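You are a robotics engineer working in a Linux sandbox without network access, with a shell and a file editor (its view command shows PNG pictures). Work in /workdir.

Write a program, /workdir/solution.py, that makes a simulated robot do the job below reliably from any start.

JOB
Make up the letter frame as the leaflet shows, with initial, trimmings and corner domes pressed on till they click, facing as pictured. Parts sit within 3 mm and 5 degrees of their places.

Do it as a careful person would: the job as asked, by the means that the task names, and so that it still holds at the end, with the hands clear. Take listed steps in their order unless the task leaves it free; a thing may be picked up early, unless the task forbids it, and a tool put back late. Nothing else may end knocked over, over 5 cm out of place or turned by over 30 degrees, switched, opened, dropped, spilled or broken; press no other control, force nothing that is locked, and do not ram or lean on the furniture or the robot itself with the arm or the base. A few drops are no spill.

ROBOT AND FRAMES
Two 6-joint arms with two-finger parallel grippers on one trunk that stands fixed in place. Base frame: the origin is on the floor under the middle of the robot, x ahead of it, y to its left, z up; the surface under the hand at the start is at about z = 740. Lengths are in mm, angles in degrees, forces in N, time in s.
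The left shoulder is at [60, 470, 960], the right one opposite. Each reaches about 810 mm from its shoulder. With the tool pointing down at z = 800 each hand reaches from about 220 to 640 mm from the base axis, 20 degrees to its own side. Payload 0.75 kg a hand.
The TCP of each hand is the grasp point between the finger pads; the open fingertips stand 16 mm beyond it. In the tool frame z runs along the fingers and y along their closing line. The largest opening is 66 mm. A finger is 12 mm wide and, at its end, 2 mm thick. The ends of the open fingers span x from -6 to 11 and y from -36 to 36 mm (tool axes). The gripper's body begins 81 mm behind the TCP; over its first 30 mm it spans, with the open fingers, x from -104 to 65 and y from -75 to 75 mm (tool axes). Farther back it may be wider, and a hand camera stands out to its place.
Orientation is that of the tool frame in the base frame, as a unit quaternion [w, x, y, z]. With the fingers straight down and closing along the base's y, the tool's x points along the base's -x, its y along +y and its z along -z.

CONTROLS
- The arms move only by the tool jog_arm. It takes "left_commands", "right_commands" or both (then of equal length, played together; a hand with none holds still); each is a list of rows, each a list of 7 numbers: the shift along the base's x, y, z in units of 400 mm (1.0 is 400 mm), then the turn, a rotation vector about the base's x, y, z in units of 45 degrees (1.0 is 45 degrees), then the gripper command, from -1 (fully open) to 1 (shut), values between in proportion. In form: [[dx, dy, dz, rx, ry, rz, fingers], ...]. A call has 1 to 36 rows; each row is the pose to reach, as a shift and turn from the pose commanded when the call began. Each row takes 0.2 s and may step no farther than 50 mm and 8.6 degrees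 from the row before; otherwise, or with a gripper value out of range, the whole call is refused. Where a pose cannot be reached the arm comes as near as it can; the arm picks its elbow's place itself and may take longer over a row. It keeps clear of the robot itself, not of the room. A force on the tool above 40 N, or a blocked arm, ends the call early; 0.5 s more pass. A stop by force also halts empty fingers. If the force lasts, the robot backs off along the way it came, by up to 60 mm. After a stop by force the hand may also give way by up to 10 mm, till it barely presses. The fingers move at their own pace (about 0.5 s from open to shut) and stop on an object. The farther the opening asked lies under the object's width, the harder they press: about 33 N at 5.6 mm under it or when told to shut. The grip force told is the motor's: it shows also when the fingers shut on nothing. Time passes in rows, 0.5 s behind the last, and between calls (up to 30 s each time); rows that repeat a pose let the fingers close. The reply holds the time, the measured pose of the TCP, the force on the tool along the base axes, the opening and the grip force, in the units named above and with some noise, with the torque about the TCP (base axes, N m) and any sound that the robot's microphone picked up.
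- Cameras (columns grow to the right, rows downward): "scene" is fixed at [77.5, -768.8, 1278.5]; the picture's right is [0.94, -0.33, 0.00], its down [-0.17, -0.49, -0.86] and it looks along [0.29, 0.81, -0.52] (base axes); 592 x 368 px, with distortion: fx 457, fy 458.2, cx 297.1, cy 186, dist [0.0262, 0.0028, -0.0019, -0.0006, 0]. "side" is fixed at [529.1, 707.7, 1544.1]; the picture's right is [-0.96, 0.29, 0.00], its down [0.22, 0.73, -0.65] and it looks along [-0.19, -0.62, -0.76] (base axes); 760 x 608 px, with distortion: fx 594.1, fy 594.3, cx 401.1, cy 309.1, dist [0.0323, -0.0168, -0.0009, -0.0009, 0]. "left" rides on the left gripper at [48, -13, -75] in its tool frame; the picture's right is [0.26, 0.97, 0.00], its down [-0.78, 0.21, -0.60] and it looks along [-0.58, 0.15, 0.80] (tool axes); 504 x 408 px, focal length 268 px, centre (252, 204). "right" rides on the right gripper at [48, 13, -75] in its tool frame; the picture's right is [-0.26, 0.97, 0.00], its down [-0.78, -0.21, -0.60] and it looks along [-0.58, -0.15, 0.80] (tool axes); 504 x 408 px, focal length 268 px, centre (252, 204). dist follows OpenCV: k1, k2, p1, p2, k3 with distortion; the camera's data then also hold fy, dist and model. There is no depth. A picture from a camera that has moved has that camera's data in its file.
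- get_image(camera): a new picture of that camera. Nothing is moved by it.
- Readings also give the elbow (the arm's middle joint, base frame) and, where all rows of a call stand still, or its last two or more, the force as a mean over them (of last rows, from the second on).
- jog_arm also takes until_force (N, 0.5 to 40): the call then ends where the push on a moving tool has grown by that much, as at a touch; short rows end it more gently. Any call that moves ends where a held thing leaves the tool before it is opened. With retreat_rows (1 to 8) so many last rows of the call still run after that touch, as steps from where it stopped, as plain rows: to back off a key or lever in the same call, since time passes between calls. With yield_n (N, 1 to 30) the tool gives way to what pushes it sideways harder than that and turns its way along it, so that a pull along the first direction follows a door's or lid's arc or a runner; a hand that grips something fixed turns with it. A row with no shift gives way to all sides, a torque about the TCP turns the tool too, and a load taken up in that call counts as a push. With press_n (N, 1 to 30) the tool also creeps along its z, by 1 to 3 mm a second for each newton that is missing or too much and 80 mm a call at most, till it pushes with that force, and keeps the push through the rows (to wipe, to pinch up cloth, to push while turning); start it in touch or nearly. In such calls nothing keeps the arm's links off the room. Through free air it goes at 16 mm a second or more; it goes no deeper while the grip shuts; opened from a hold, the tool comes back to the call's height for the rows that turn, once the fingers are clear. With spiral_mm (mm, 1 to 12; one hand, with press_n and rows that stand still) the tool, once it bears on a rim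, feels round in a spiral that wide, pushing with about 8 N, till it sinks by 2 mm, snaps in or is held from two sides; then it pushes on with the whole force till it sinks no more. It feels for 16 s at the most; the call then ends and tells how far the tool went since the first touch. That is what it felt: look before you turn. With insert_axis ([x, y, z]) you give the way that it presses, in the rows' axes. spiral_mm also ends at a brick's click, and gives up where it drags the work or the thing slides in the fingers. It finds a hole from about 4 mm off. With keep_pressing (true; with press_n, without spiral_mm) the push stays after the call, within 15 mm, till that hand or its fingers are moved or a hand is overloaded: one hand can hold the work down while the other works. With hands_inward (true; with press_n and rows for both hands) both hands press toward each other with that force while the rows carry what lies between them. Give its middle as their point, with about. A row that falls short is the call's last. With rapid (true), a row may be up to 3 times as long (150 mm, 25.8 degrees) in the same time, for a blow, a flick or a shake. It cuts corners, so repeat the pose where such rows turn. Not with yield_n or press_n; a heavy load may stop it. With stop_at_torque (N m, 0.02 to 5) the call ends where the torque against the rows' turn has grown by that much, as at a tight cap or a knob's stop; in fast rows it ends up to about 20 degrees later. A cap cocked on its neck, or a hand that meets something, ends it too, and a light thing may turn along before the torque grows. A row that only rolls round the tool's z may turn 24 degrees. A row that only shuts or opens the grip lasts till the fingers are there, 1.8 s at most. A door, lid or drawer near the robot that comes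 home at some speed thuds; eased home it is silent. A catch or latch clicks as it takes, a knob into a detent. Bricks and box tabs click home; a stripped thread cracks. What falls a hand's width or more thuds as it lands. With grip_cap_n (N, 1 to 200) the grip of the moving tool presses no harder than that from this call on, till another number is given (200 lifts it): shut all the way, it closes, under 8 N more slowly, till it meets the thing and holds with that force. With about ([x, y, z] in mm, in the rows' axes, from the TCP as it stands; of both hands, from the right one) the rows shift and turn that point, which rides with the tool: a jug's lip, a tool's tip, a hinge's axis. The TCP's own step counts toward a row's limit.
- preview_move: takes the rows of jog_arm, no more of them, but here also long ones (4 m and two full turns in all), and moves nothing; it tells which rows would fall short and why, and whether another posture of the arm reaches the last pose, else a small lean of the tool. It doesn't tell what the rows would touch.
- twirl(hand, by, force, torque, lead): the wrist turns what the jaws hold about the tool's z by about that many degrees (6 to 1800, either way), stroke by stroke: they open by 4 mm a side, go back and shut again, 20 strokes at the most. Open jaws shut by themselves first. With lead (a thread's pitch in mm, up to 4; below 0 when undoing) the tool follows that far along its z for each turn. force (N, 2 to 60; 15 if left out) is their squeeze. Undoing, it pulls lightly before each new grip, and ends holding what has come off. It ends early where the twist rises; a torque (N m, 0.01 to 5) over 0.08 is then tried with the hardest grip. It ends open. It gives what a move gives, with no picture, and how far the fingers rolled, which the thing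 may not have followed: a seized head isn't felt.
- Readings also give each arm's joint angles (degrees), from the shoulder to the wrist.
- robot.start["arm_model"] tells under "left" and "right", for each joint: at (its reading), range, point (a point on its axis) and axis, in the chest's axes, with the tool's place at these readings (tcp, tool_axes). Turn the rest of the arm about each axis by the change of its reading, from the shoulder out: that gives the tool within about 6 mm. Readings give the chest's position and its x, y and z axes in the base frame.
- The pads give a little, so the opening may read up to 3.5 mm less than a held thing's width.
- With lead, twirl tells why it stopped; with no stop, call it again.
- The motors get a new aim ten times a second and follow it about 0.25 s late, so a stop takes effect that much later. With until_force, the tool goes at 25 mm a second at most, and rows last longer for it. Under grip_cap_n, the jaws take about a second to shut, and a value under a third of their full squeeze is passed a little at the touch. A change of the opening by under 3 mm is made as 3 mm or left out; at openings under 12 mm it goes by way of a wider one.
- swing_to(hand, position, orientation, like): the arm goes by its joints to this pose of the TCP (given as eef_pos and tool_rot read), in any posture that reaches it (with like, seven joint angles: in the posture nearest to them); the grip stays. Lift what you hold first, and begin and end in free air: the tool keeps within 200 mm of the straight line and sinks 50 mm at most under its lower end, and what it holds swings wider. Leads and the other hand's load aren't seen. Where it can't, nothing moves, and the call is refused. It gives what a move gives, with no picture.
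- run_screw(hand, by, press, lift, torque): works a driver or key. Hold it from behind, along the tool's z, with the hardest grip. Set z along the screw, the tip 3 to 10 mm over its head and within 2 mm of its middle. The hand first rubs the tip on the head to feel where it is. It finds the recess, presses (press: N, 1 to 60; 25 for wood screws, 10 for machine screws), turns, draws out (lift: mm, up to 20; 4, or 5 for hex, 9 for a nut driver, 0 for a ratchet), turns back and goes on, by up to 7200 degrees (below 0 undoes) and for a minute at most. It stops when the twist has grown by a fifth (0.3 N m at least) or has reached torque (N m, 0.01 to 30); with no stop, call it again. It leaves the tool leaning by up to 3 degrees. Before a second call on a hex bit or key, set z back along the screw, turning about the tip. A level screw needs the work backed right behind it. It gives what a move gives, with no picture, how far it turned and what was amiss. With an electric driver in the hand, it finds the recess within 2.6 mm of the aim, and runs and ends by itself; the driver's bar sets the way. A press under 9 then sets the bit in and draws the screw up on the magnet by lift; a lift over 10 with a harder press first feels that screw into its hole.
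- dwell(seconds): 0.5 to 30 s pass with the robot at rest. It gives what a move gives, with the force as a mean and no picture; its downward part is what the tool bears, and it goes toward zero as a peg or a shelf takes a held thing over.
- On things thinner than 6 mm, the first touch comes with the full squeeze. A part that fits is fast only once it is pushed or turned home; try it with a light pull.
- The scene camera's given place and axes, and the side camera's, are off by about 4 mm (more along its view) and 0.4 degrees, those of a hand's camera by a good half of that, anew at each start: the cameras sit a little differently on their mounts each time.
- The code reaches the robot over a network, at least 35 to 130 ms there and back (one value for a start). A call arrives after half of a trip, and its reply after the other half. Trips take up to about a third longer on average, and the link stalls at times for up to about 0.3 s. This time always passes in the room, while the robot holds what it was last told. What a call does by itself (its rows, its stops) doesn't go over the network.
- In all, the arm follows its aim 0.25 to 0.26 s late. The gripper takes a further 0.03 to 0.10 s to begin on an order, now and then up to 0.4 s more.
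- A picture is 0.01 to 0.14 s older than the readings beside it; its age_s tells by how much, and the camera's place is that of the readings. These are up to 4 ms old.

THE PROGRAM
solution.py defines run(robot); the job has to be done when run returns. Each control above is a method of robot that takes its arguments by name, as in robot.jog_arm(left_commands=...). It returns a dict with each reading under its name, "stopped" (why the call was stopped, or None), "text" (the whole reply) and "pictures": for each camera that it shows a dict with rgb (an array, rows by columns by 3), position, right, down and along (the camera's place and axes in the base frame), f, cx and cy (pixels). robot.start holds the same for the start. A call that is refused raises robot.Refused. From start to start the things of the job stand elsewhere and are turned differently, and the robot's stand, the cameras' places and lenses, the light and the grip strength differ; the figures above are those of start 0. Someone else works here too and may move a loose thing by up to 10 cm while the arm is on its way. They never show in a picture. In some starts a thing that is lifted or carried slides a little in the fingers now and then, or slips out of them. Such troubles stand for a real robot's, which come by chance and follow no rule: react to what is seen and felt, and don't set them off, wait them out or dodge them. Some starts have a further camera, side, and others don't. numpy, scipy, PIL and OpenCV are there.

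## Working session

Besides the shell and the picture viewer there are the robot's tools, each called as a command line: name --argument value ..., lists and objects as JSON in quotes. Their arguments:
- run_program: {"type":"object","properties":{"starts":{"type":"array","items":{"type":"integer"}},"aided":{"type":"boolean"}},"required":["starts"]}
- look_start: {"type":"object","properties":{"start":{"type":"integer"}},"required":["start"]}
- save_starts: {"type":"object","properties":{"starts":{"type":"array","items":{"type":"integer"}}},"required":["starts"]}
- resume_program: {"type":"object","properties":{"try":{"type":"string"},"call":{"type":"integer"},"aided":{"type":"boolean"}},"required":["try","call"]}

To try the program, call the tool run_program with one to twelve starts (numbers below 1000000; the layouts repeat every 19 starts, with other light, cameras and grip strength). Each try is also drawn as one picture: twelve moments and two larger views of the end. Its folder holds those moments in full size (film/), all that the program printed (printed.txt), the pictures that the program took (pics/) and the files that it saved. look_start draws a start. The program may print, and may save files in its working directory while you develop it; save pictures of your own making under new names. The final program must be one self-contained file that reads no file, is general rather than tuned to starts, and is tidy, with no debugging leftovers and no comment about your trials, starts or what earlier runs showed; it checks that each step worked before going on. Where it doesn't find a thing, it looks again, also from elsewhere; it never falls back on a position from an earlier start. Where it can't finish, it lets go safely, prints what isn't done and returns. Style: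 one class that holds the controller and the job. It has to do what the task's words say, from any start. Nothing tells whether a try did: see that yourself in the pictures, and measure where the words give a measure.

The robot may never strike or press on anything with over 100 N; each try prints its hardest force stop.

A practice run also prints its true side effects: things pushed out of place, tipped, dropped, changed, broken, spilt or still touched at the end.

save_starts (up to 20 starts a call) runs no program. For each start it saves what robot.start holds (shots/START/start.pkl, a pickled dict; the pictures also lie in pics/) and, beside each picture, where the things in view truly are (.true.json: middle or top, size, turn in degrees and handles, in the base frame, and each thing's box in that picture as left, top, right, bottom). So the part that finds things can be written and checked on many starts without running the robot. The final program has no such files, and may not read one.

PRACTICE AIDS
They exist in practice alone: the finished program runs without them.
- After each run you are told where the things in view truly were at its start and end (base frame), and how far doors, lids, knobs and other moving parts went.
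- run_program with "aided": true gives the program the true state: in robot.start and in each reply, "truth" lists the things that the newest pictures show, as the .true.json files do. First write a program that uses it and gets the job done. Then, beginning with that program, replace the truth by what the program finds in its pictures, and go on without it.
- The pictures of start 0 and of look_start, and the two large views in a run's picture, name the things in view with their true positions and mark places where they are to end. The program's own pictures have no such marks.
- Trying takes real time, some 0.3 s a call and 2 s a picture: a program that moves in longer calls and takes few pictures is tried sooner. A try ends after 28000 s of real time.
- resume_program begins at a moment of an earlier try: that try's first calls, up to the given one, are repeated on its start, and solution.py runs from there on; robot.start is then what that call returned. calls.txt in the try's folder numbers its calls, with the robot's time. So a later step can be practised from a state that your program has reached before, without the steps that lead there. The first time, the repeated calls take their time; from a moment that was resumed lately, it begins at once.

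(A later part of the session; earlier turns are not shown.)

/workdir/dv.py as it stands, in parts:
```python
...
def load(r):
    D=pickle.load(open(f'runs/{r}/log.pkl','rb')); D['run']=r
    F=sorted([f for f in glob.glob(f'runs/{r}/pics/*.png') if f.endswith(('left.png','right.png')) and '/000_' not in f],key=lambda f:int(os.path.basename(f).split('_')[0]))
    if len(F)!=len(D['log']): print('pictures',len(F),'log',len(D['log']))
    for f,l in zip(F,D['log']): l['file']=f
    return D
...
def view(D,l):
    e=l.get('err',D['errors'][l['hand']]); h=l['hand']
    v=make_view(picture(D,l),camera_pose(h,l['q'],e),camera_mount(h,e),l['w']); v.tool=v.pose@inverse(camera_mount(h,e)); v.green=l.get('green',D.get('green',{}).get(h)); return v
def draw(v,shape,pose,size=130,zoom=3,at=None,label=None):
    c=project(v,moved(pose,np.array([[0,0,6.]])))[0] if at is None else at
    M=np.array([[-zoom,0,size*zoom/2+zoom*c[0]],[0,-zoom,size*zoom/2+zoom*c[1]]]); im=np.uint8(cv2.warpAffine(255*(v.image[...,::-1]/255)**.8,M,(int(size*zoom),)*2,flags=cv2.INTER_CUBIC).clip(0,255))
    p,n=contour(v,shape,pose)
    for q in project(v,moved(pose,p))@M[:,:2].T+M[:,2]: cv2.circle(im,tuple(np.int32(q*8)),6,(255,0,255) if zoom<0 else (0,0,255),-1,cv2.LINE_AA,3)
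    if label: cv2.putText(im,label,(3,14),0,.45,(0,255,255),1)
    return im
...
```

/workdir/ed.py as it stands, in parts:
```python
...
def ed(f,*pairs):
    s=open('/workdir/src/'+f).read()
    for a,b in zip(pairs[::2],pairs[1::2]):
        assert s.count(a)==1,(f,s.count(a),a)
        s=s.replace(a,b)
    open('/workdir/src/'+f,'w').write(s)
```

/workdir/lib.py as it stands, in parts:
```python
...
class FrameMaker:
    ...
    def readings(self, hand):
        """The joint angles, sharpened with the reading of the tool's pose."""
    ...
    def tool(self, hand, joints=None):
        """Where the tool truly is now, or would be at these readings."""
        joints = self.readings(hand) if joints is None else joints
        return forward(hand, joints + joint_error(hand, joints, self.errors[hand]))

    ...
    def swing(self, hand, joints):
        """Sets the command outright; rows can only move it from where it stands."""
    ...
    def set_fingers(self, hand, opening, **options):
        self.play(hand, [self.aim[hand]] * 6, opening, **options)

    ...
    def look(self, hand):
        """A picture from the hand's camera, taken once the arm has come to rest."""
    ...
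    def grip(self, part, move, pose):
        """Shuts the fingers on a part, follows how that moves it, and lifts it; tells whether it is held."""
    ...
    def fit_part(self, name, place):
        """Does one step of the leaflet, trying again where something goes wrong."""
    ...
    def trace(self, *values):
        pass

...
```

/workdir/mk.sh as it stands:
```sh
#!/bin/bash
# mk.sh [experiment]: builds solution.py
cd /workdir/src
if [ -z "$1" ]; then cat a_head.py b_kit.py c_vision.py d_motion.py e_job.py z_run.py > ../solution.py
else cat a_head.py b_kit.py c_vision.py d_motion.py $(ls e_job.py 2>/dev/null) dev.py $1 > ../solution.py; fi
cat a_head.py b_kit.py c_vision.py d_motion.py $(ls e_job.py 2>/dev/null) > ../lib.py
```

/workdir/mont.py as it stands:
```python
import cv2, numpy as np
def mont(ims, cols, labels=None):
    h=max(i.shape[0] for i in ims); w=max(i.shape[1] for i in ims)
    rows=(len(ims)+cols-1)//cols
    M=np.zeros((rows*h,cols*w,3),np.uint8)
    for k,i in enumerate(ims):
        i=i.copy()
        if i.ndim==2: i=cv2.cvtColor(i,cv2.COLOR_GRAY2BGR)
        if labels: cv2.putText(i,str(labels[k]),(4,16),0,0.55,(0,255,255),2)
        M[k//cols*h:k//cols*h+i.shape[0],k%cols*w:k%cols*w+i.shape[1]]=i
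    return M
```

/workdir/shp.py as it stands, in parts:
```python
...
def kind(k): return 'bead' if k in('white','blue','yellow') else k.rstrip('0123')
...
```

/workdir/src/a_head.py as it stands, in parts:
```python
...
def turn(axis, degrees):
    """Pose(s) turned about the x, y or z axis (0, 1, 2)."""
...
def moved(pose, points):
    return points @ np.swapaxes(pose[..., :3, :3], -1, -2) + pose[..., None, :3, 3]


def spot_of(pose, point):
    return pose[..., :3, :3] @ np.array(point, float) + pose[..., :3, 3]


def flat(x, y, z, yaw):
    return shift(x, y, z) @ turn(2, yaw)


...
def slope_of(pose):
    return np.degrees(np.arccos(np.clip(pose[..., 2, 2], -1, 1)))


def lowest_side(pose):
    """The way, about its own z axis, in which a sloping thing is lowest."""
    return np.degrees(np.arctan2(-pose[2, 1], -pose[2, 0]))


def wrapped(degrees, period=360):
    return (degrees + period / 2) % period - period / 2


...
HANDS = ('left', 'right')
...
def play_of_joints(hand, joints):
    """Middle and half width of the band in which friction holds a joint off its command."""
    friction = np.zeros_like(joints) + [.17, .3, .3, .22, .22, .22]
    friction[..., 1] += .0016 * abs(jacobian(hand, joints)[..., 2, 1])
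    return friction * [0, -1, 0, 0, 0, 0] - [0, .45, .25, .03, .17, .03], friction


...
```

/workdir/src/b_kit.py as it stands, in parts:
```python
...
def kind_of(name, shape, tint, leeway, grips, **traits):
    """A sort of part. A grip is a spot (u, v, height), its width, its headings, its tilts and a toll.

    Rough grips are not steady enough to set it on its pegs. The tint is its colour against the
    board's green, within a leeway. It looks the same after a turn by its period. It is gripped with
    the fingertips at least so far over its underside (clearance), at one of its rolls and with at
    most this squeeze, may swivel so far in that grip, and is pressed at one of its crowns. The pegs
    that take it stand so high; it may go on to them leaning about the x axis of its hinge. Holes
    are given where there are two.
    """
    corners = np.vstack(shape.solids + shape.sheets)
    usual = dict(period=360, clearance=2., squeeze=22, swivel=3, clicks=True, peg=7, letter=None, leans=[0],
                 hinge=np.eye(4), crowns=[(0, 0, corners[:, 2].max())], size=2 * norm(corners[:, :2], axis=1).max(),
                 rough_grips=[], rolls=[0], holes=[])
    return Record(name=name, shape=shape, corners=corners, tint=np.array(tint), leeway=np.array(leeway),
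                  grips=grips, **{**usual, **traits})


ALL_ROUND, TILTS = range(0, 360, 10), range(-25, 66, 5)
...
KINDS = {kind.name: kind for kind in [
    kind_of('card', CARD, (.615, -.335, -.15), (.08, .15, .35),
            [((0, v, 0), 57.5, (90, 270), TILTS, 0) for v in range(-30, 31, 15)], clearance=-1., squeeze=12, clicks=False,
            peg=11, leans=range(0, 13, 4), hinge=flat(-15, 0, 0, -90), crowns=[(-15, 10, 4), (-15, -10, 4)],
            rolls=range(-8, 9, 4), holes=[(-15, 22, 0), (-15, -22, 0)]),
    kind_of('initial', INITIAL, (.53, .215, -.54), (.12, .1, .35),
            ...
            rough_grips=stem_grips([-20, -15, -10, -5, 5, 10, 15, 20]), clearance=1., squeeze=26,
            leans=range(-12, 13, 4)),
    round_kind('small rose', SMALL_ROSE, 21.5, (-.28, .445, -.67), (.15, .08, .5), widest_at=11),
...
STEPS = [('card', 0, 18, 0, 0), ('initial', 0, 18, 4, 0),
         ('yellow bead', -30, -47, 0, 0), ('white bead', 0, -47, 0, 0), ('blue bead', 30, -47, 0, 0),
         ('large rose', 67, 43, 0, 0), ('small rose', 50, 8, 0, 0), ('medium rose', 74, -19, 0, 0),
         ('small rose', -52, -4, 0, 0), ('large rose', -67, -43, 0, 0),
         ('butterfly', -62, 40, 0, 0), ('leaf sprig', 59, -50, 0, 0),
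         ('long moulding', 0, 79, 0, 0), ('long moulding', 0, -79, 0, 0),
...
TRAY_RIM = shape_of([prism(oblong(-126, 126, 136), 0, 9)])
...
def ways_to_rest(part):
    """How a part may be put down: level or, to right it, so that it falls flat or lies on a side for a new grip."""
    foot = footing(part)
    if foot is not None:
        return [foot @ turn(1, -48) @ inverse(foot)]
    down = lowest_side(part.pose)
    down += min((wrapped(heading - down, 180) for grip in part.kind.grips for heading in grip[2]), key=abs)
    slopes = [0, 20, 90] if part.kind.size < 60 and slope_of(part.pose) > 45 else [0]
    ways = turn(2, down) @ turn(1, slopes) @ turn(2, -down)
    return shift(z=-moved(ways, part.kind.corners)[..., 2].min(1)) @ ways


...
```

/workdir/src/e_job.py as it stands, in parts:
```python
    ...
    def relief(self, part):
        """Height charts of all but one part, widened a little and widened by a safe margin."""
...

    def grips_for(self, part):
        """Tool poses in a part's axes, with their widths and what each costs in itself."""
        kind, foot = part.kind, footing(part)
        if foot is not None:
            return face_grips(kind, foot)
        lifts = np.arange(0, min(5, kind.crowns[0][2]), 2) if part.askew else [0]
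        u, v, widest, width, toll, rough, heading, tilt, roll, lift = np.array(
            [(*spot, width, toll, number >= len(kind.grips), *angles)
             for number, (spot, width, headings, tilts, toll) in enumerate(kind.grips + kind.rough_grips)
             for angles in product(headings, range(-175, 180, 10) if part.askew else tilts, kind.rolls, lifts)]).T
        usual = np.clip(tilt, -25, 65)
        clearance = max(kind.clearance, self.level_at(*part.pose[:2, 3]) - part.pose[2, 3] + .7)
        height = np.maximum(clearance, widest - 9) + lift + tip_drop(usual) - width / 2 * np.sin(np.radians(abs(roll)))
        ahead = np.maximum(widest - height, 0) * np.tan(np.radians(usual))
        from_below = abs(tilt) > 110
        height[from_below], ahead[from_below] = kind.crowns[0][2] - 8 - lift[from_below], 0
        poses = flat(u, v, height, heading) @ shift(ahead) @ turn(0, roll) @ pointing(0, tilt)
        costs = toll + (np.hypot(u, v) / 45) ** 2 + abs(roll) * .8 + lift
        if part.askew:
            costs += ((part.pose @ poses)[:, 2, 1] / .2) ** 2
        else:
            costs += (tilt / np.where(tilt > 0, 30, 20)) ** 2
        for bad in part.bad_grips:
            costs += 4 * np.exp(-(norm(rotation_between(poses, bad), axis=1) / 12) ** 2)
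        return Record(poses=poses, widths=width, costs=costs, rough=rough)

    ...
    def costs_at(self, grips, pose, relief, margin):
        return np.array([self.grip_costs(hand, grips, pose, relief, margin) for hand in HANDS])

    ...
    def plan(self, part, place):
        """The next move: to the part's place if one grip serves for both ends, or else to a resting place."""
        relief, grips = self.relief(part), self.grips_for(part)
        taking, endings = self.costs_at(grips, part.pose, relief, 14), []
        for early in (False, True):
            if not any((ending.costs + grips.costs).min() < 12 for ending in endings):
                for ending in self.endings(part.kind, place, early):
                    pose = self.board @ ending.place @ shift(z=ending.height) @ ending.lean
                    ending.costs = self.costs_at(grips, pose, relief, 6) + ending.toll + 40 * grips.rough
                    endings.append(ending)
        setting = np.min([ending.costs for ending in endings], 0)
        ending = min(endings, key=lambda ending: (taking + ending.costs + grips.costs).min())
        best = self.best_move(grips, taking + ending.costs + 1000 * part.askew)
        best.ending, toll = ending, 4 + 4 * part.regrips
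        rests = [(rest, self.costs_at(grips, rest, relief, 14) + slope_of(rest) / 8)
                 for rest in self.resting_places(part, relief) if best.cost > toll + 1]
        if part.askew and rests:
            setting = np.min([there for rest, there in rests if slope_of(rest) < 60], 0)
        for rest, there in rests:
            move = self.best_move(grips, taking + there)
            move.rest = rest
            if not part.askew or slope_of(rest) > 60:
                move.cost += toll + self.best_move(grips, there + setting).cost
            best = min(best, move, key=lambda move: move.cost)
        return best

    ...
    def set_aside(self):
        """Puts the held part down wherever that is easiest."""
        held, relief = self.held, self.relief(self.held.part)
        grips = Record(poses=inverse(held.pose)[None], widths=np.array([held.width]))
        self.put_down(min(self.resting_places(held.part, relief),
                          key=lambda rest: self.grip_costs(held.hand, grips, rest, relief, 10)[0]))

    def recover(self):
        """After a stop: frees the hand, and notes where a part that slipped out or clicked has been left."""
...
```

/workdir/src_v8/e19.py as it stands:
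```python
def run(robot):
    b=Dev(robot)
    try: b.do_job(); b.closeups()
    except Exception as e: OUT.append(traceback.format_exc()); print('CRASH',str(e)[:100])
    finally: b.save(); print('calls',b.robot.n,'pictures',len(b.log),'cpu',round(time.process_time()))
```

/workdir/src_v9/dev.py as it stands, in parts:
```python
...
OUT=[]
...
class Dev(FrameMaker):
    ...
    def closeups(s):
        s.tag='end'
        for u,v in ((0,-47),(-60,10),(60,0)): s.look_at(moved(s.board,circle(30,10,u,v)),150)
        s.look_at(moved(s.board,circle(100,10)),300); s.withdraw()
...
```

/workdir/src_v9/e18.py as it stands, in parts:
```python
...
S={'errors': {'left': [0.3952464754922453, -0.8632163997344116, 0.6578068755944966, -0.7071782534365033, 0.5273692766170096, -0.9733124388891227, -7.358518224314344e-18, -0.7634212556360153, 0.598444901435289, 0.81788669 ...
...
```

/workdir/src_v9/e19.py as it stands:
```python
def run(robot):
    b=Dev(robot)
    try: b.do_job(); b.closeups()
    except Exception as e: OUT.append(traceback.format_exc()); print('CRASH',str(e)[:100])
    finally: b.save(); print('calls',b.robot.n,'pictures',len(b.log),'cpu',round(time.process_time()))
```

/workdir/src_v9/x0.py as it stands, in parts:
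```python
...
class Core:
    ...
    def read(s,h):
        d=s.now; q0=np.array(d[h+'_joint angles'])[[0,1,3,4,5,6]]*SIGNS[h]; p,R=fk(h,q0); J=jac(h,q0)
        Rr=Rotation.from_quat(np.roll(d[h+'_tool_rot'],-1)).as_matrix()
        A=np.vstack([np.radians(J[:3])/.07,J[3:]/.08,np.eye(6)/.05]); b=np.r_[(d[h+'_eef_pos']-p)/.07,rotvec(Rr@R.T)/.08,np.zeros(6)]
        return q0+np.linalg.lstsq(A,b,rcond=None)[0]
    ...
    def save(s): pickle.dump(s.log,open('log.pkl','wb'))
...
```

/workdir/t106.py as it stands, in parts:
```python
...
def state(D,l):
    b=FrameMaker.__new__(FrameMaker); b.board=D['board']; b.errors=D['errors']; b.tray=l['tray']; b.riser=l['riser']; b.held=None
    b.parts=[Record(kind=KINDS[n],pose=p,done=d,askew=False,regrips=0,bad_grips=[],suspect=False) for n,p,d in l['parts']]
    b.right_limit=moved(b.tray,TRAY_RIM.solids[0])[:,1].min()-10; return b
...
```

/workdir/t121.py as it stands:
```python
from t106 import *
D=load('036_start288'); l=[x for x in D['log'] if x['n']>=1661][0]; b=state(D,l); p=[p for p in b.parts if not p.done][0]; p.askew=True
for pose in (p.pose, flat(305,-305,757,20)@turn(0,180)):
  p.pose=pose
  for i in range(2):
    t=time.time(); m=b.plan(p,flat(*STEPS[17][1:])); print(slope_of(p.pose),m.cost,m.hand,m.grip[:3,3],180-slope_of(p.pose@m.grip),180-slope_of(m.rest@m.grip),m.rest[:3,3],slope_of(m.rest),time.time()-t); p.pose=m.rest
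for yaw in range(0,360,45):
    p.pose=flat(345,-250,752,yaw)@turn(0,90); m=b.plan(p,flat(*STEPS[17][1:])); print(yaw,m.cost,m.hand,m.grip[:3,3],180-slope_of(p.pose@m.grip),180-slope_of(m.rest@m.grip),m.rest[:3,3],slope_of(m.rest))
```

```bash
cd /workdir; python3 - <<'E'
from ed import ed
ed('b_kit.py','''    down = lowest_side(part.pose)
    down += min((wrapped(heading - down, 180) for grip in part.kind.grips for heading in grip[2]), key=abs)
    slopes = [0, 20, 90] if part.kind.size < 60 and slope_of(part.pose) > 45 else [0]
    ways = turn(2, down) @ turn(1, slopes) @ turn(2, -down)
''','''    if part.kind.size > 60 or slope_of(part.pose) < 45:
        return [np.eye(4)]
    down = lowest_side(part.pose)
    down += min((wrapped(heading - down, 180) for grip in part.kind.grips for heading in grip[2]), key=abs)
    sides = down + np.array([0, 0, 0, 90, 180, 270])
    ways = turn(2, sides) @ turn(1, [0, 20, 90, 90, 90, 90]) @ turn(2, -sides)
''')
E
./mk.sh e19.py; sed -i 's/range(0,360,45)/()/' t121.py; python3 t121.py; python3 resume.py 036_start288 1661 17 18; sed -n '1655,1660p' runs/036_start288/calls.txt; sed -n '1150,1156p' runs/036_start296/calls.txt
```

```text
165.53916671506545 36.52528121951593 right [-10.63  -3.87  -4.66] 46.30513587488113 45.0 [290.51  -2.98 747.97] 90.0 11.412829399108887
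90.0 0.2530620814688156 left [-10.63  -3.87  14.1 ] 45.0 44.99999999999997 [260.51  -3.37 740.  ] 0.0 12.7082359790802
180.0 27.855902062619098 right [ -0.   -11.31  -0.66] 45.0 45.0 [290.51  -2.98 748.  ] 90.0 10.4693603515625
90.0 0.8349063739347571 left [ -0.   -10.16  15.98] 54.999999999999986 35.0 [290.51  -2.98 740.  ] 0.0 11.936947345733643
[(17, 'corner dome')]
1655 2559.6 s jog_arm
1656 2560.7 s dwell
1657 2560.8 s get_image
1658 2572.1 s jog_arm
1659 2572.9 s jog_arm
1660 2573.9 s dwell
1150 1783.5 s jog_arm
1151 1784.6 s dwell
1152 1784.7 s get_image
1153 1791.9 s jog_arm
1154 1799.8 s jog_arm
1155 1801.2 s jog_arm
1156 1802.3 s dwell
```

```bash
cd /workdir; cat > resume2.py <<'E'
# resume2.py RUN:call:first:last ... : one dev program for several resumes, told apart by the time
import sys,pickle,os
SS={}
for a in sys.argv[1:]:
    if a.endswith('.py'): continue
    r,n,k,k2=a.split(':'); n=int(n)
    D=pickle.load(open(f'runs/{r}/log.pkl','rb')); l=[x for x in D['log'] if x['n']>n][0]; l0=[x for x in D['log'] if x['n']<=n][-1]
    L=lambda a: None if a is None else a.tolist()
    t=[float(x.split()[1]) for x in open(f'runs/{r}/calls.txt') if x.split()[0]==str(n)][0]
    SS[t]=dict(errors={h:L(e) for h,e in D['errors'].items()},board=L(D['board']),tray=L(l['tray']),riser=L(l['riser']),parts=[(a,L(b),c) for a,b,c in l['parts']],
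       green={x['hand']:L(x['green']) for x in D['log']},active=l0['hand'],k=(int(k),int(k2)))
    print(r,t,[(i,a) for i,(a,b,c) in enumerate(l['parts']) if not c][:3])
code=f'''SS={SS!r}
def run(robot):
    b=Dev(robot); A=lambda a: None if a is None else np.array(a); S=SS[min(SS,key=lambda t:abs(t-robot.start['time_s']))]
    try:
        b.errors={{h:A(e) for h,e in S['errors'].items()}}; b.board,b.tray,b.riser=A(S['board']),A(S['tray']),A(S['riser']); b.green={{h:A(g) for h,g in S['green'].items()}}
        b.right_limit=moved(b.tray,TRAY_RIM.solids[0])[:,1].min()-10; b.surveys=1; b.active=S['active']
        for p,(_,pose,done) in zip(b.parts,S['parts']): p.pose,p.done=A(pose),done
        for h in HANDS:
            b.swing(h,b.readings(h)+play_of_joints(h,b.readings(h))[0]); b.set_fingers(h,66); b.open_view[h]=b.look(h)
        extra(b)
        for name,*place in STEPS[slice(*S['k'])]: b.fit_part(name,flat(*place))
        b.closeups()
    except Exception as e: OUT.append(traceback.format_exc()); print('CRASH',str(e)[:100])
    finally: b.save(); print('calls',b.robot.n,'pictures',len(b.log),'cpu',round(time.process_time()))
'''
extra=open(sys.argv[-1]).read() if sys.argv[-1].endswith('.py') else 'def extra(b): pass\n'
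open('src/e18.py','w').write(extra+code); os.system('./mk.sh e18.py')
E
grep -h '===== leaf' runs/035_start201/trace.txt runs/033_start125/trace.txt; python3 resume2.py 036_start288:1657:17:18 036_start296:1152:11:13 035_start201:$(grep -h '===== leaf' runs/035_start201/trace.txt | cut -d' ' -f1):11:12 033_start125:$(grep -h '===== leaf' runs/033_start125/trace.txt | cut -d' ' -f1):11:12
```

```text
1159 ===== leaf sprig [59.0 -50.0] cpu 59
1210 ===== leaf sprig [59.0 -50.0] cpu 87
036_start288 2560.8 [(17, 'corner dome')]
036_start296 1784.7 [(11, 'leaf sprig'), (12, 'long moulding'), (13, 'long moulding')]
035_start201 1882.7 [(11, 'leaf sprig'), (12, 'long moulding'), (13, 'long moulding')]
033_start125 2048.1 [(11, 'leaf sprig'), (12, 'long moulding'), (13, 'long moulding')]
```

resume_program --try "036_start288" --call 1657 --aided false

```text
start 288: the program ran to its end; ended at 4735 s after 1764 calls; force stops 0; side effects: none; picture: runs/037_start288/film.png
truly, at the start (base frame, mm): long moulding middle [349.0, 239.0, 746.0], turned 171.0 degrees; short moulding middle [436.0, 297.0, 746.0], turned 1.0 degrees; long moulding middle [375.0, 361.0, 746.0], turned 1.0 degrees; short moulding middle [316.0, 425.0, 746.0], turned -5.0 degrees; mount card middle [253.0, 106.0, 752.0], turned -28.0 degrees; dotted initial middle [241.0, -18.0, 746.0], turned 146.0 degrees; corner dome middle [287.0, -124.0, 751.0], turned -89.0 degrees; corner dome middle [291.0, -298.0, 751.0], turned -89.0 degrees; corner dome middle [348.0, -181.0, 751.0], turned -89.0 degrees; corner dome middle [409.0, -237.0, 751.0], turned -89.0 degrees; large rose middle [408.0, -179.0, 755.0], turned -89.0 degrees; large rose middle [289.0, -240.0, 755.0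], turned -19.0 degrees; small rose middle [347.0, -123.0, 753.0], turned -59.0 degrees; small rose middle [471.0, -294.0, 753.0], turned 51.0 degrees; medium rose middle [351.0, -297.0, 754.0], turned -79.0 degrees; leaf sprig middle [474.0, -126.0, 753.0], turned -39.0 degrees
truly, at the end (base frame, mm): long moulding middle [518.0, 71.0, 754.0], turned -90.0 degrees; short moulding middle [439.0, 175.0, 754.0], turned 0.0 degrees; long moulding middle [359.0, 71.0, 754.0], turned -90.0 degrees; short moulding middle [439.0, -34.0, 754.0], turned 180.0 degrees; mount card middle [457.0, 71.0, 750.0], turned -90.0 degrees; dotted initial middle [457.0, 70.0, 758.0], turned -90.0 degrees; corner dome middle [518.0, 175.0, 767.0], turned -92.0 degrees; corner dome middle [250.0, -19.0, 747.0], turned -108.0 degrees; corner dome middle [518.0, -33.0, 767.0], turned 176.0 degrees; corner dome middle [360.0, 175.0, 767.0], turned 3.0 degrees; large rose middle [482.0, 4.0, 759.0], turned -88.0 degrees; large rose middle [396.0, 138.0, 759.0], turned -91.0 degrees; small rose middle [447.0, 21.0, 757.0], turned -90.0 degrees; small rose middle [435.0, 123.0, 757.0], turned -91.0 degrees; medium rose middle [420.0, -3.0, 758.0], turned -90.0 degrees; leaf sprig middle [389.0, 2.0, 757.0], turned -90.0 degrees
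FAILED corner dome the corner dome would not go on
calls 1764 pictures 176 cpu 25
```

resume_program --try "036_start296" --call 1152 --aided false

```text
start 296: the program ran to its end; ended at 2233 s after 276 calls; force stops 0; side effects: none; picture: runs/038_start296/film.png
truly, at the start (base frame, mm): long moulding middle [591.0, 177.0, 746.0], turned -6.0 degrees; short moulding middle [477.0, 236.0, 746.0], turned -1.0 degrees; long moulding middle [551.0, 315.0, 746.0], turned -5.0 degrees; short moulding middle [576.0, 395.0, 746.0], turned -5.0 degrees; mount card middle [430.0, 58.0, 752.0], turned 6.0 degrees; dotted initial middle [420.0, -83.0, 746.0], turned -45.0 degrees; corner dome middle [479.0, -221.0, 751.0], turned -87.0 degrees; corner dome middle [487.0, -395.0, 751.0], turned -87.0 degrees; corner dome middle [542.0, -276.0, 751.0], turned -87.0 degrees; corner dome middle [604.0, -332.0, 751.0], turned -87.0 degrees; large rose middle [602.0, -274.0, 755.0], turned -87.0 degrees; large rose middle [484.0, -337.0, 755.0], turned -17.0 degrees; small rose middle [539.0, -218.0, 753.0], turned -57.0 degrees; small rose middle [667.0, -387.0, 753.0], turned 53.0 degrees; medium rose middle [547.0, -392.0, 754.0], turned -77.0 degrees; leaf sprig middle [667.0, -219.0, 753.0], turned -37.0 degrees
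truly, at the end (base frame, mm): long moulding middle [667.0, 21.0, 754.0], turned -90.0 degrees; short moulding middle [477.0, 236.0, 746.0], turned -1.0 degrees; long moulding middle [551.0, 315.0, 746.0], turned -5.0 degrees; short moulding middle [576.0, 395.0, 746.0], turned -5.0 degrees; mount card middle [606.0, 20.0, 750.0], turned -89.0 degrees; dotted initial middle [606.0, 20.0, 758.0], turned -90.0 degrees; corner dome middle [480.0, -221.0, 751.0], turned -87.0 degrees; corner dome middle [488.0, -395.0, 751.0], turned -87.0 degrees; corner dome middle [543.0, -276.0, 751.0], turned -87.0 degrees; corner dome middle [606.0, -331.0, 751.0], turned -87.0 degrees; large rose middle [631.0, -47.0, 759.0], turned -87.0 degrees; large rose middle [545.0, 87.0, 759.0], turned -89.0 degrees; small rose middle [596.0, -30.0, 757.0], turned -91.0 degrees; small rose middle [584.0, 72.0, 757.0], turned -90.0 degrees; medium rose middle [569.0, -54.0, 758.0], turned -90.0 degrees; leaf sprig middle [540.0, -49.0, 757.0], turned -82.0 degrees
FAILED leaf sprig the leaf sprig is on its peg but would not turn
calls 276 pictures 41 cpu 9
```

resume_program --try "035_start201" --call 1159 --aided false

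```text
start 201: the program ran to its end; ended at 2214 s after 201 calls; force stops 0; side effects: none; picture: runs/039_start201/film.png
truly, at the start (base frame, mm): long moulding middle [590.0, 177.0, 746.0], turned -6.0 degrees; short moulding middle [477.0, 236.0, 746.0], turned 0.0 degrees; long moulding middle [551.0, 316.0, 746.0], turned -5.0 degrees; short moulding middle [576.0, 395.0, 746.0], turned -5.0 degrees; mount card middle [430.0, 58.0, 752.0], turned 6.0 degrees; dotted initial middle [420.0, -83.0, 746.0], turned -45.0 degrees; corner dome middle [479.0, -221.0, 751.0], turned -87.0 degrees; corner dome middle [487.0, -395.0, 751.0], turned -87.0 degrees; corner dome middle [542.0, -276.0, 751.0], turned -87.0 degrees; corner dome middle [604.0, -331.0, 751.0], turned -87.0 degrees; large rose middle [602.0, -273.0, 755.0], turned -87.0 degrees; large rose middle [485.0, -337.0, 755.0], turned -17.0 degrees; small rose middle [539.0, -218.0, 753.0], turned -57.0 degrees; small rose middle [667.0, -387.0, 753.0], turned 53.0 degrees; medium rose middle [547.0, -392.0, 754.0], turned -77.0 degrees; leaf sprig middle [667.0, -219.0, 753.0], turned -37.0 degrees
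truly, at the end (base frame, mm): long moulding middle [590.0, 177.0, 746.0], turned -6.0 degrees; short moulding middle [477.0, 236.0, 746.0], turned 0.0 degrees; long moulding middle [551.0, 316.0, 746.0], turned -5.0 degrees; short moulding middle [576.0, 395.0, 746.0], turned -5.0 degrees; mount card middle [607.0, 20.0, 750.0], turned -89.0 degrees; dotted initial middle [607.0, 19.0, 758.0], turned -90.0 degrees; corner dome middle [480.0, -221.0, 751.0], turned -87.0 degrees; corner dome middle [488.0, -395.0, 751.0], turned -87.0 degrees; corner dome middle [542.0, -276.0, 751.0], turned -87.0 degrees; corner dome middle [605.0, -331.0, 751.0], turned -87.0 degrees; large rose middle [632.0, -47.0, 759.0], turned -89.0 degrees; large rose middle [546.0, 87.0, 759.0], turned -89.0 degrees; small rose middle [597.0, -30.0, 757.0], turned -91.0 degrees; small rose middle [585.0, 72.0, 757.0], turned -90.0 degrees; medium rose middle [570.0, -54.0, 758.0], turned -89.0 degrees; leaf sprig middle [540.0, -49.0, 757.0], turned -83.0 degrees
FAILED leaf sprig the leaf sprig is on its peg but would not turn
calls 201 pictures 31 cpu 7
```

```bash
cd /workdir; cut -c1-170 runs/037_start288/trace.txt | grep -v 'truth\| survey ' | sed 's/0\.\([0-9]\)/.\1/g' | head -48; echo; cut -c1-170 runs/038_start296/trace.txt | sed 's/0\.\([0-9]\)/.\1/g' | sed -n '10,48p'; echo; cut -c1-150 runs/039_start201/trace.txt | grep 'plan\|shut\|set \|placed\|press\|straight\|twist\|snap\|unsure'
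```

```text
8 ===== corner dome [104.0 79.0] cpu 1
12 inspect corner dome .56 .64 [305.3 -305.3 744.0] -4.00 [-.7 -.1]
12 plan right 2.57 tilt 2.00 rest (lean .00 False)
16 above right .56 [-.8 -1.4] .00
22    push -1.1/3 -1.3/7 -1.3/6 side [-.8 -.5]
22 rise .08
26 between .51 [-.1 -1.3] -.00
31 shut 16.00 .73 [.8 -.7 -.4] -.05
38 hover .49 [-.5 1.0] 2.01 .00 14.80
47    push -.1/9 -.1/11 side [.1 .2]
48 felt 6.28 .30 [2.5 -2.5]
50 hover .51 [-.2 .9] .61 -.00 14.80
53 at [-.1 -.0 .7]
57    push -.4/6 -.5/8 -.6/14 -.3/9 side [1.0 .6]
57 set .00 .00 7.07 False
61 hover .53 [-.4 1.1] 1.46 -.00 14.80
65 at [.5 -.2 .6]
69    push -.1/8 -.2/12 -.3/13 -.0/1 side [-.2 -.2]
69 set -1.08 .27 7.29 False
72 hover .54 [-.4 1.1] .86 -.00 14.80
80 at [-.0 1.0 1.1]
85    push -1.0/8 -1.1/12 -1.1/12 -1.1/16 -.8/2 side [-.4 .2]
85 set -1.52 1.31 6.97 False
88 hover .54 [-.6 1.3] 1.02 .00 14.80
93 at [-2.1 -.9 .1]
97    push -.1/10 -.2/13 -.3/17 .7/1 side [1.5 1.4]
97 set -2.06 -.86 6.77 False
100 hover .54 [-.4 1.3] -.05 -.00 14.80
109 at [-2.4 .6 -.1]
114    push -.1/10 -.1/10 -.8/10 -.9/13 .2/0 side [1.2 1.1]
114 set -2.49 .17 6.00 False
117 hover .46 [-.1 1.7] -2.36 -.00 14.80
122 at [-2.9 .7 -.2]
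126    push .0/5 -.1/7 -.5/15 -.1/1 side [.1 .3]
126 set -2.49 .17 6.29 False
129 hover .52 [-.3 2.1] -2.67 .00 14.80
137 at [-1.3 -1.3 .4]
141    push -.2/8 -.2/10 -.3/12 .5/1 side [.8 .8]
141 set -2.06 -.86 7.10 False
144 hover .50 [-.4 2.3] -2.75 .00 14.80
150 at [-2.8 -1.2 .1]
154    push -.1/9 -.2/13 -.6/18 -.4/7 side [.4 .2]
154 set -2.39 -1.24 6.49 False
157 hover .51 [-.2 2.4] -3.46 .00 14.80
162 at [-1.7 2.7 -.1]
166    push -.1/7 -.4/16 -1.0/14 -.7/5 side [.5 .4]
166 set -.92 2.77 5.96 False
171 hover .40 [-.2 2.8] -2.94 -.00 14.80

62    push -.0/7 .3/3 side [.4 -.4]
62 down .93
67 inspect leaf sprig .52 .85 [389.5 -27.4 74.0] -15.24 [-.1 -.5]
67 plan left 2.90 tilt 4.00 rest (lean 12.00 True)
72 above left .61 [2.8 1.1] -.68
79    push -.1/7 1.0/2 side [.5 -.7]
79 rise 2.05
85 between .74 [.0 -.6] -3.19
90 shut 13.60 .67 [.3 .4 .3] 3.37
97 hover .69 [-.0 -.1] .26 .03 13.60
104    push -1.0/8 -1.0/8 -.7/2 side [.4 -.5]
105 felt 2.35 .77 [-.6 .2]
107 hover .67 [-.1 -.0] .40 -.06 13.60
113 at [.5 1.2 1.3]
116    push -3.8/4 -6.0/6 -6.2/4 side [-.3 -.1]
116 set .00 .00 2.31 False
120 unsure .53 [3.3 1.4 .0] 2.12
125 placed .68 [.6 .5 .0] 4.95
125 straighten left 12.12 -4.95
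   >> 136 heard: snap
137 twisted 13.30
141 placed .69 [.1 .1 1.5] 6.96
141 straighten left 21.31 -6.96
153 twisted 1.10
158 placed .65 [1.4 1.3 .0] 6.93
158 straighten left 21.32 -6.93
169 twisted 1.10
173 placed .64 [1.4 1.2 .0] 6.94
173 straighten left 21.32 -6.94
185 twisted 1.10
189 placed .63 [1.1 1.0 .0] 7.11
189 FAILED the leaf sprig is on its peg but would not turn
189 ===== long moulding [.0 79.0] cpu 5
194 inspect long moulding .75 .82 [594.7 172.5 74.0] 173.38 [4.7 .5]
194 plan left 47.23 tilt 35.00 rest (lean 24.00 True)
197 above left .54 [-1.2 1.2] -.47
205    push -.0/8 .4/2 side [.9 -.2]
205 rise .30
218 shut 21.00 .59 [-.3 -.4 -.3] -.30

13 plan right 30.42 tilt 40.00 rest ([389.7 -25.8 740.0] -15.39)
38 shut 13.40 0.75 [0.4 -0.2 -0.2] -0.32
66 plan left 21.51 tilt 40.00 rest (lean 12.00 True)
88 shut 13.60 0.68 [0.7 0.0 -0.1] -0.28
112 set 0.00 0.00 1.95 False
116 unsure 0.52 [2.8 0.8 0.0] 1.69
121 placed 0.66 [-0.4 -0.0 0.0] 4.45
121 straighten left 11.70 -4.45
   >> 132 heard: snap
132 twisted 10.10
136 placed 0.70 [-0.0 0.1 1.5] 6.91
136 straighten left 19.70 -6.91
148 twisted 10.20
152 placed 0.62 [1.3 0.9 0.0] 6.57
152 straighten left 19.80 -6.57
166 twisted 10.20
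170 placed 0.65 [1.2 1.0 0.0] 6.71
170 straighten left 19.76 -6.71
180 twisted 10.00
184 placed 0.67 [1.2 0.8 0.0] 6.80
```

```bash
cd /workdir; grep 'askew\|upright\|plan\|down\|FAIL' runs/037_start288/trace.txt | cut -c1-110 | head -24; cat > t123.py <<'E'
from dv import *
ims=[]
for r,ns in (('038_start296',(107,120,125,141)),('039_start201',(103,116,121,136))):
  D=load(r); K=KINDS['leaf sprig']; goal=D['board']@flat(59,-50,0,0)
  for n in ns:
    l=[x for x in D['log'] if x['n']>=n][0]; v=view(D,l)
    ims.append(draw(v,K.shape,goal if n>110 else v.tool@l['held'][1],130,2.8,label=f"{l['n']} {l['tag']} {l['hand']}"))
cv2.imwrite('v.png',mont(ims,4))
E
python3 t123.py
```

```text
12 plan right 2.57 tilt 20.00 rest (lean 0.00 False)
182 down 1.64
187 plan right 3.07 tilt 15.00 rest (lean 0.00 False)
351 down 0.51
357 plan right 2.48 tilt 20.00 rest (lean 0.00 False)
528 down 0.42
534 plan right 2.49 tilt 20.00 rest (lean 0.00 False)
688 down 1.15
694 plan right 2.96 tilt 20.00 rest (lean 0.00 False)
877 down 1.35
883 plan right 3.02 tilt 20.00 rest (lean 0.00 False)
1054 down 1.05
1060 plan right 2.48 tilt 20.00 rest (lean 0.00 False)
1221 down 1.15
1227 plan right 2.48 tilt 20.00 rest (lean 0.00 False)
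1400 down 0.63
1406 plan right 2.48 tilt 20.00 rest (lean 0.00 False)
1577 down 1.29
1583 plan right 2.48 tilt 20.00 rest (lean 0.00 False)
1746 down 0.56
1748 FAILED the corner dome would not go on
pictures 42 log 41
pictures 32 log 31
```

View /workdir/v.png

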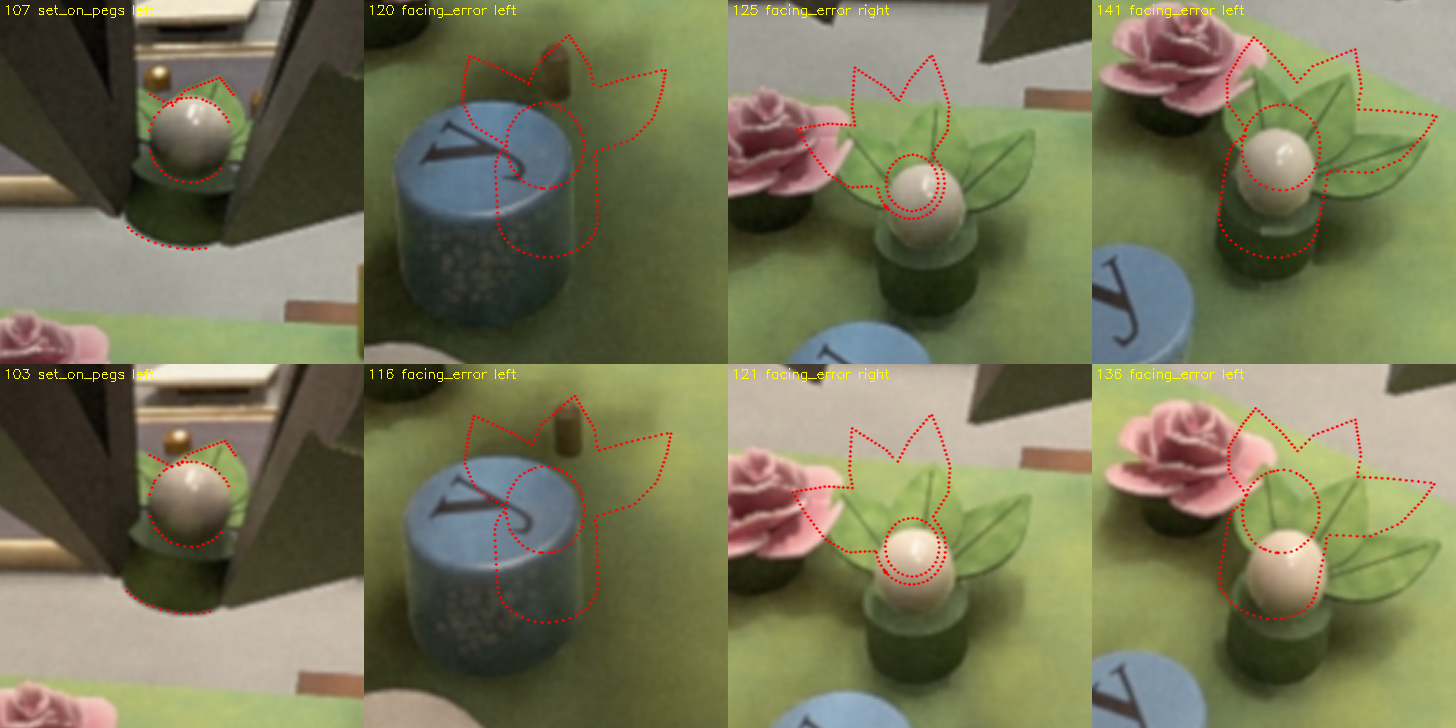

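```bash
cd /workdir; sed -i "s/    if len(F)!=len(D\['log'\]): print('pictures',len(F),'log',len(D\['log'\]))/    F=F[-len(D['log']):]/" dv.py; python3 t123.py
```

```text
(no output)
```

View /workdir/v.png

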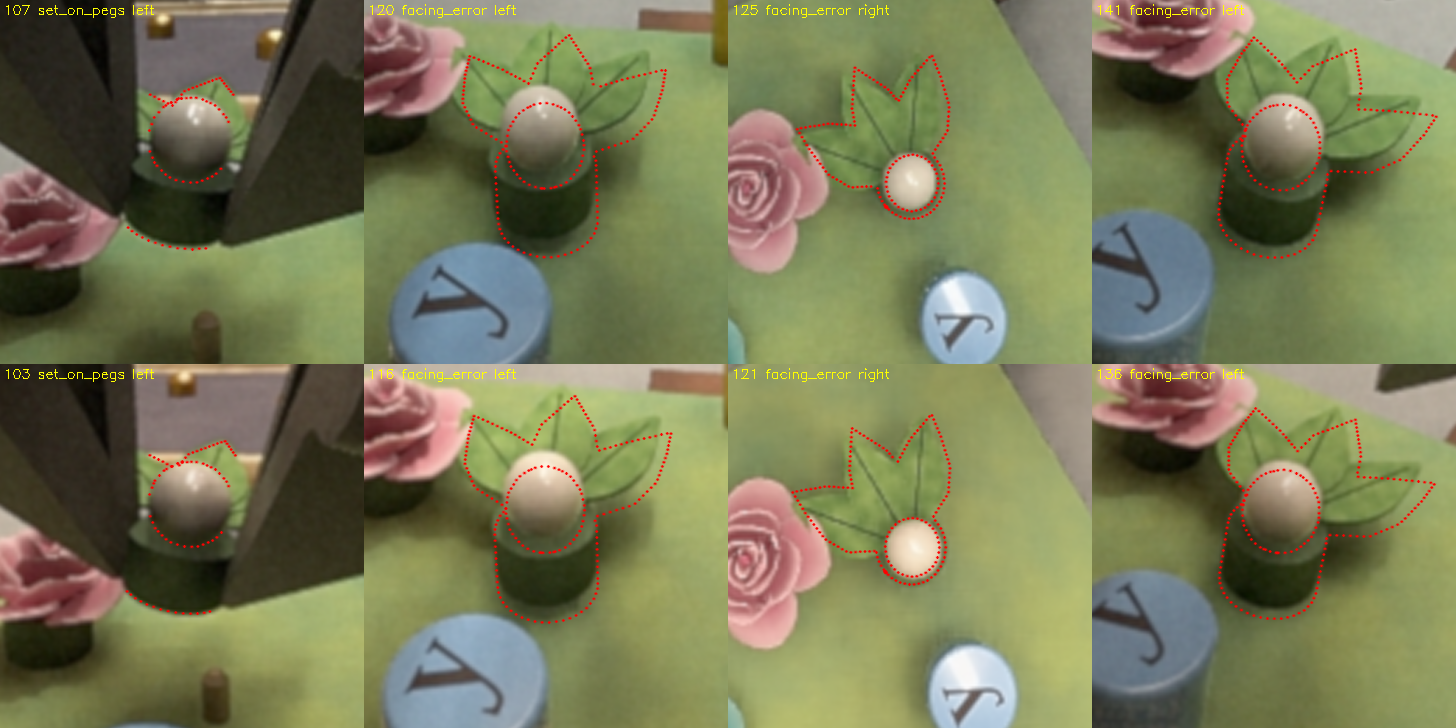

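```bash
cd /workdir; cat > t124.py <<'E'
import glob,re
R=[]
for f in sorted(glob.glob('runs/03[3-9]_*/trace.txt')):
    t=open(f).read()
    for sec in t.split('===== ')[1:]:
        if not sec.startswith('leaf'): continue
        L=sec.split('\n'); cur=None; o=''
        for x in L:
            w=x.split()
            if len(w)<2: continue
            if w[1]=='plan': cur=(float(w[5]),w[2]); o=''
            if w[1] in('above','between','shut'): o+=f' {w[1][0]}{w[-1]}'
            if w[1]=='placed': o+=' P'+w[-1]
            if w[1]=='straighten': o+=f' S{w[2][0]}({float(w[3]):.0f})'
            if w[1]=='twisted': o+=' w'+w[2]
        R.append((cur,f[5:17],int(re.findall(r'start(\d+)',f)[0])%19,o))
for r in sorted(R,key=lambda r:r[0] or (0,'')): print(*r)
E
python3 t124.py
```

```text
(0.0, 'right') 033_start73/ 16  a-0.03 b-0.14 s0.50 P-0.00
(0.0, 'right') 036_start301 16  a-0.13 b-0.07 s2.07 P-0.27
(10.0, 'left') 033_start117 3  a-0.03 b0.17 s-0.91 P0.51
(10.0, 'left') 033_start120 6  a0.14 b0.11 s0.12 P0.25
(10.0, 'left') 033_start121 7  a-0.44 b0.28 s0.41 P-1.12
(10.0, 'left') 035_start190 0  a0.04 b-0.07 s0.27 P-0.40
(10.0, 'left') 035_start200 10  a-0.29 b0.33 s-0.25 P0.23
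(10.0, 'left') 036_start291 6  a0.08 b0.06 s0.42 P0.40
(10.0, 'right') 033_start119 5  a0.34 b-0.43 s0.01 P0.02
(10.0, 'right') 035_start195 5  a0.47 b-0.33 s-0.11 P-0.32
(10.0, 'right') 035_start202 12  a0.21 b-0.44 s0.55 P-0.75
(10.0, 'right') 036_start290 5  a0.40 b-0.21 s0.19 P-0.07
(15.0, 'left') 035_start199 9  a-0.47 b0.15 s-0.04 P-0.02
(15.0, 'left') 036_start191 1  a-0.19 b1.17 s-0.26 P0.72
(15.0, 'left') 036_start292 7  a-0.33 b-2.16 s0.13 P-0.59
(15.0, 'left') 036_start294 9  a-0.28 b-1.13 s0.94 P-2.27
(20.0, 'left') 035_start192 2  a-0.49 b0.25 s-0.21 P0.48
(25.0, 'left') 033_start118 4  a0.36 b0.04 s0.29 P-0.86
(25.0, 'left') 035_start194 4  a-0.16 b0.22 s0.07 P-0.77
(25.0, 'left') 035_start198 8  a-0.24 b0.35 s0.82 P-0.17
(25.0, 'left') 036_start192 2  a-0.50 b0.14 s0.29 P0.02
(25.0, 'left') 036_start288 3  a0.01 b0.26 s0.22 P-0.54
(25.0, 'right') 036_start298 13  a0.00 b0.16 s-0.06 P0.02
(35.0, 'left') 033_start129 15  a0.02 b0.21 s-0.14 P0.16
(35.0, 'left') 036_start300 15  a0.04 b-0.09 s0.25 P-0.10
(40.0, 'left') 033_start113 18  a0.09 b0.26 s0.47 P-0.20
(40.0, 'left') 033_start125 11  a-0.15 b2.63 s-0.29
(40.0, 'left') 033_start128 14  a-0.18 b0.08 s0.25 P0.38
(40.0, 'left') 033_start74/ 17  a0.01 b-0.05 s-0.45 P0.30
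(40.0, 'left') 033_start87/ 11  a-0.46 b1.83 s-6.30 P-0.76
(40.0, 'left') 035_start201 11  a-0.56 b4.80 s0.05 P-0.15
(40.0, 'left') 035_start208 18  a-0.13 b-0.10 s-0.25 P-0.83
(40.0, 'left') 036_start208 18  a-0.41 b0.13 s0.15 P-0.20
(40.0, 'left') 036_start296 11  a0.13 b9.86 s-6.91
(40.0, 'left') 038_start296 11  a-0.68 b-3.19 s3.37 P4.95 Sl(12) w13.30 P6.96 Sl(21) w10.10 P6.93 Sl(21) w10.10 P6.94 Sl(21) w10.10 P7.11
(40.0, 'left') 039_start201 11  a-0.46 b0.16 s-0.28 P4.45 Sl(12) w10.10 P6.91 Sl(20) w10.20 P6.57 Sl(20) w10.20 P6.71 Sl(20) w10.00 P6.80
```

```bash
cd /workdir; python3 - <<'E'
from ed import ed
ed('b_kit.py',"rough_grips=[], rolls=[0], holes=[])","rough_grips=[], turning_grips=[], rolls=[0], holes=[])",
"            leans=range(-12, 13, 4)),","""            leans=range(-12, 13, 4), turning_grips=[(spot_of(turn(2, leaf), (26.5, 0, 12.5)), 6.5, [leaf + 180], TILTS, 0)
                                                    for leaf in (0, 38, -38)]),""",
"Rough grips are not steady enough to set it on its pegs. The tint","Rough grips are not steady enough to set it on its pegs; turning grips only turn it there. The tint")
ed('e_job.py',"def grips_for(self, part):","def grips_for(self, part, only=()):",
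"enumerate(kind.grips + kind.rough_grips)","enumerate(only or kind.grips + kind.rough_grips)",
"""        relief, grips = self.relief(part), self.grips_for(part)
        twist =""","""        relief, grips = self.relief(part), self.grips_for(part, part.kind.turning_grips)
        twist =""",
"""grips, rest, relief, 10)[0]))
""","""grips, rest, relief, 10)[0]))
        held.part.suspect = True
""")
E
./mk.sh e19.py; cat > t125.py <<'E'
from t106 import *
D=load('039_start201'); l=[x for x in D['log'] if x['n']>=121][0]; b=state(D,l); p=[p for p in b.parts if p.kind.name=='leaf sprig'][0]; p.pose=b.board@flat(59,-50,1.5,5)
R=b.relief(p); g=b.grips_for(p,p.kind.turning_grips); c=sum(b.costs_at(g,e,R,8) for e in p.pose@turn(2,[0,-5]))+g.costs
print(c.round(0).reshape(2,3,-1))
E
python3 t125.py; cat > x_sus.py <<'E'
def extra(b):
    for p in b.parts:
        if p.kind.name=='corner dome' and sum(q.done for q in b.parts)==19: p.suspect=True
E
python3 resume2.py 036_start288:1657:17:18 036_start296:1152:11:12 035_start201:1159:11:12 x_sus.py
```

```text
[[[ 622.  612.  605.  600.  597.  596.  597.  599.  603.  609.  616.  625.  637.  745.  886.  945. 1001. 1055. 1109.]
  [ 898.  890.  884.  880.  878.  878.  879.  881.  885.  891.  899.  911. 1146. 1212. 1279. 1346. 1414. 1481. 1549.]
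  [ 621.  612.  605.  600.  597.  596.  596.  598.  603.  609.  616.  626.  637.  650.  664.  679.  695.  713.  731.]]

 [[ 621.  612.  605.  599.  596.  595.  595.  587.  125.    6.    3.    2.    2.    3.    3.    4.    5.  110.  212.]
  [ 622.  612.  605.  599.  596.  595.  595.  597.  602.  609.  618.  628.  641.  655.  671.  689.  707.  727.  748.]
  [ 622.  612.  605.  599.  596.  594.  411.    2.    1.    1.    1.    2.    4.   13.  128.  121.   11.   18.  236.]]]
036_start288 2560.8 [(17, 'corner dome')]
036_start296 1784.7 [(11, 'leaf sprig'), (12, 'long moulding'), (13, 'long moulding')]
035_start201 1882.7 [(11, 'leaf sprig'), (12, 'long moulding'), (13, 'long moulding')]
```

resume_program --try "036_start288" --call 1657 --aided false

```text
start 288: the program ran to its end; ended at 4329 s after 1273 calls; force stops 0; side effects: none; picture: runs/040_start288/film.png
truly, at the start (base frame, mm): long moulding middle [349.0, 239.0, 746.0], turned 171.0 degrees; short moulding middle [436.0, 297.0, 746.0], turned 1.0 degrees; long moulding middle [375.0, 361.0, 746.0], turned 1.0 degrees; short moulding middle [316.0, 425.0, 746.0], turned -5.0 degrees; mount card middle [253.0, 106.0, 752.0], turned -28.0 degrees; dotted initial middle [241.0, -18.0, 746.0], turned 146.0 degrees; corner dome middle [287.0, -124.0, 751.0], turned -89.0 degrees; corner dome middle [291.0, -298.0, 751.0], turned -89.0 degrees; corner dome middle [348.0, -181.0, 751.0], turned -89.0 degrees; corner dome middle [409.0, -237.0, 751.0], turned -89.0 degrees; large rose middle [408.0, -179.0, 755.0], turned -89.0 degrees; large rose middle [289.0, -240.0, 755.0], turned -19.0 degrees; small rose middle [347.0, -123.0, 753.0], turned -59.0 degrees; small rose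 middle [471.0, -294.0, 753.0], turned 51.0 degrees; medium rose middle [351.0, -297.0, 754.0], turned -79.0 degrees; leaf sprig middle [474.0, -126.0, 753.0], turned -39.0 degrees
truly, at the end (base frame, mm): long moulding middle [518.0, 71.0, 754.0], turned -90.0 degrees; short moulding middle [439.0, 175.0, 754.0], turned 0.0 degrees; long moulding middle [359.0, 71.0, 754.0], turned -90.0 degrees; short moulding middle [439.0, -34.0, 754.0], turned 180.0 degrees; mount card middle [457.0, 71.0, 750.0], turned -90.0 degrees; dotted initial middle [457.0, 70.0, 758.0], turned -90.0 degrees; corner dome middle [517.0, 175.0, 767.0], turned -92.0 degrees; corner dome middle [243.0, -6.0, 747.0], turned -114.0 degrees; corner dome middle [518.0, -33.0, 767.0], turned 177.0 degrees; corner dome middle [359.0, 175.0, 767.0], turned 3.0 degrees; large rose middle [482.0, 4.0, 759.0], turned -88.0 degrees; large rose middle [395.0, 138.0, 759.0], turned -91.0 degrees; small rose middle [447.0, 21.0, 757.0], turned -90.0 degrees; small rose middle [434.0, 123.0, 757.0], turned -91.0 degrees; medium rose middle [420.0, -3.0, 758.0], turned -90.0 degrees; leaf sprig middle [389.0, 2.0, 757.0], turned -90.0 degrees
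FAILED corner dome the corner dome would not go on
calls 1273 pictures 154 cpu 71
```

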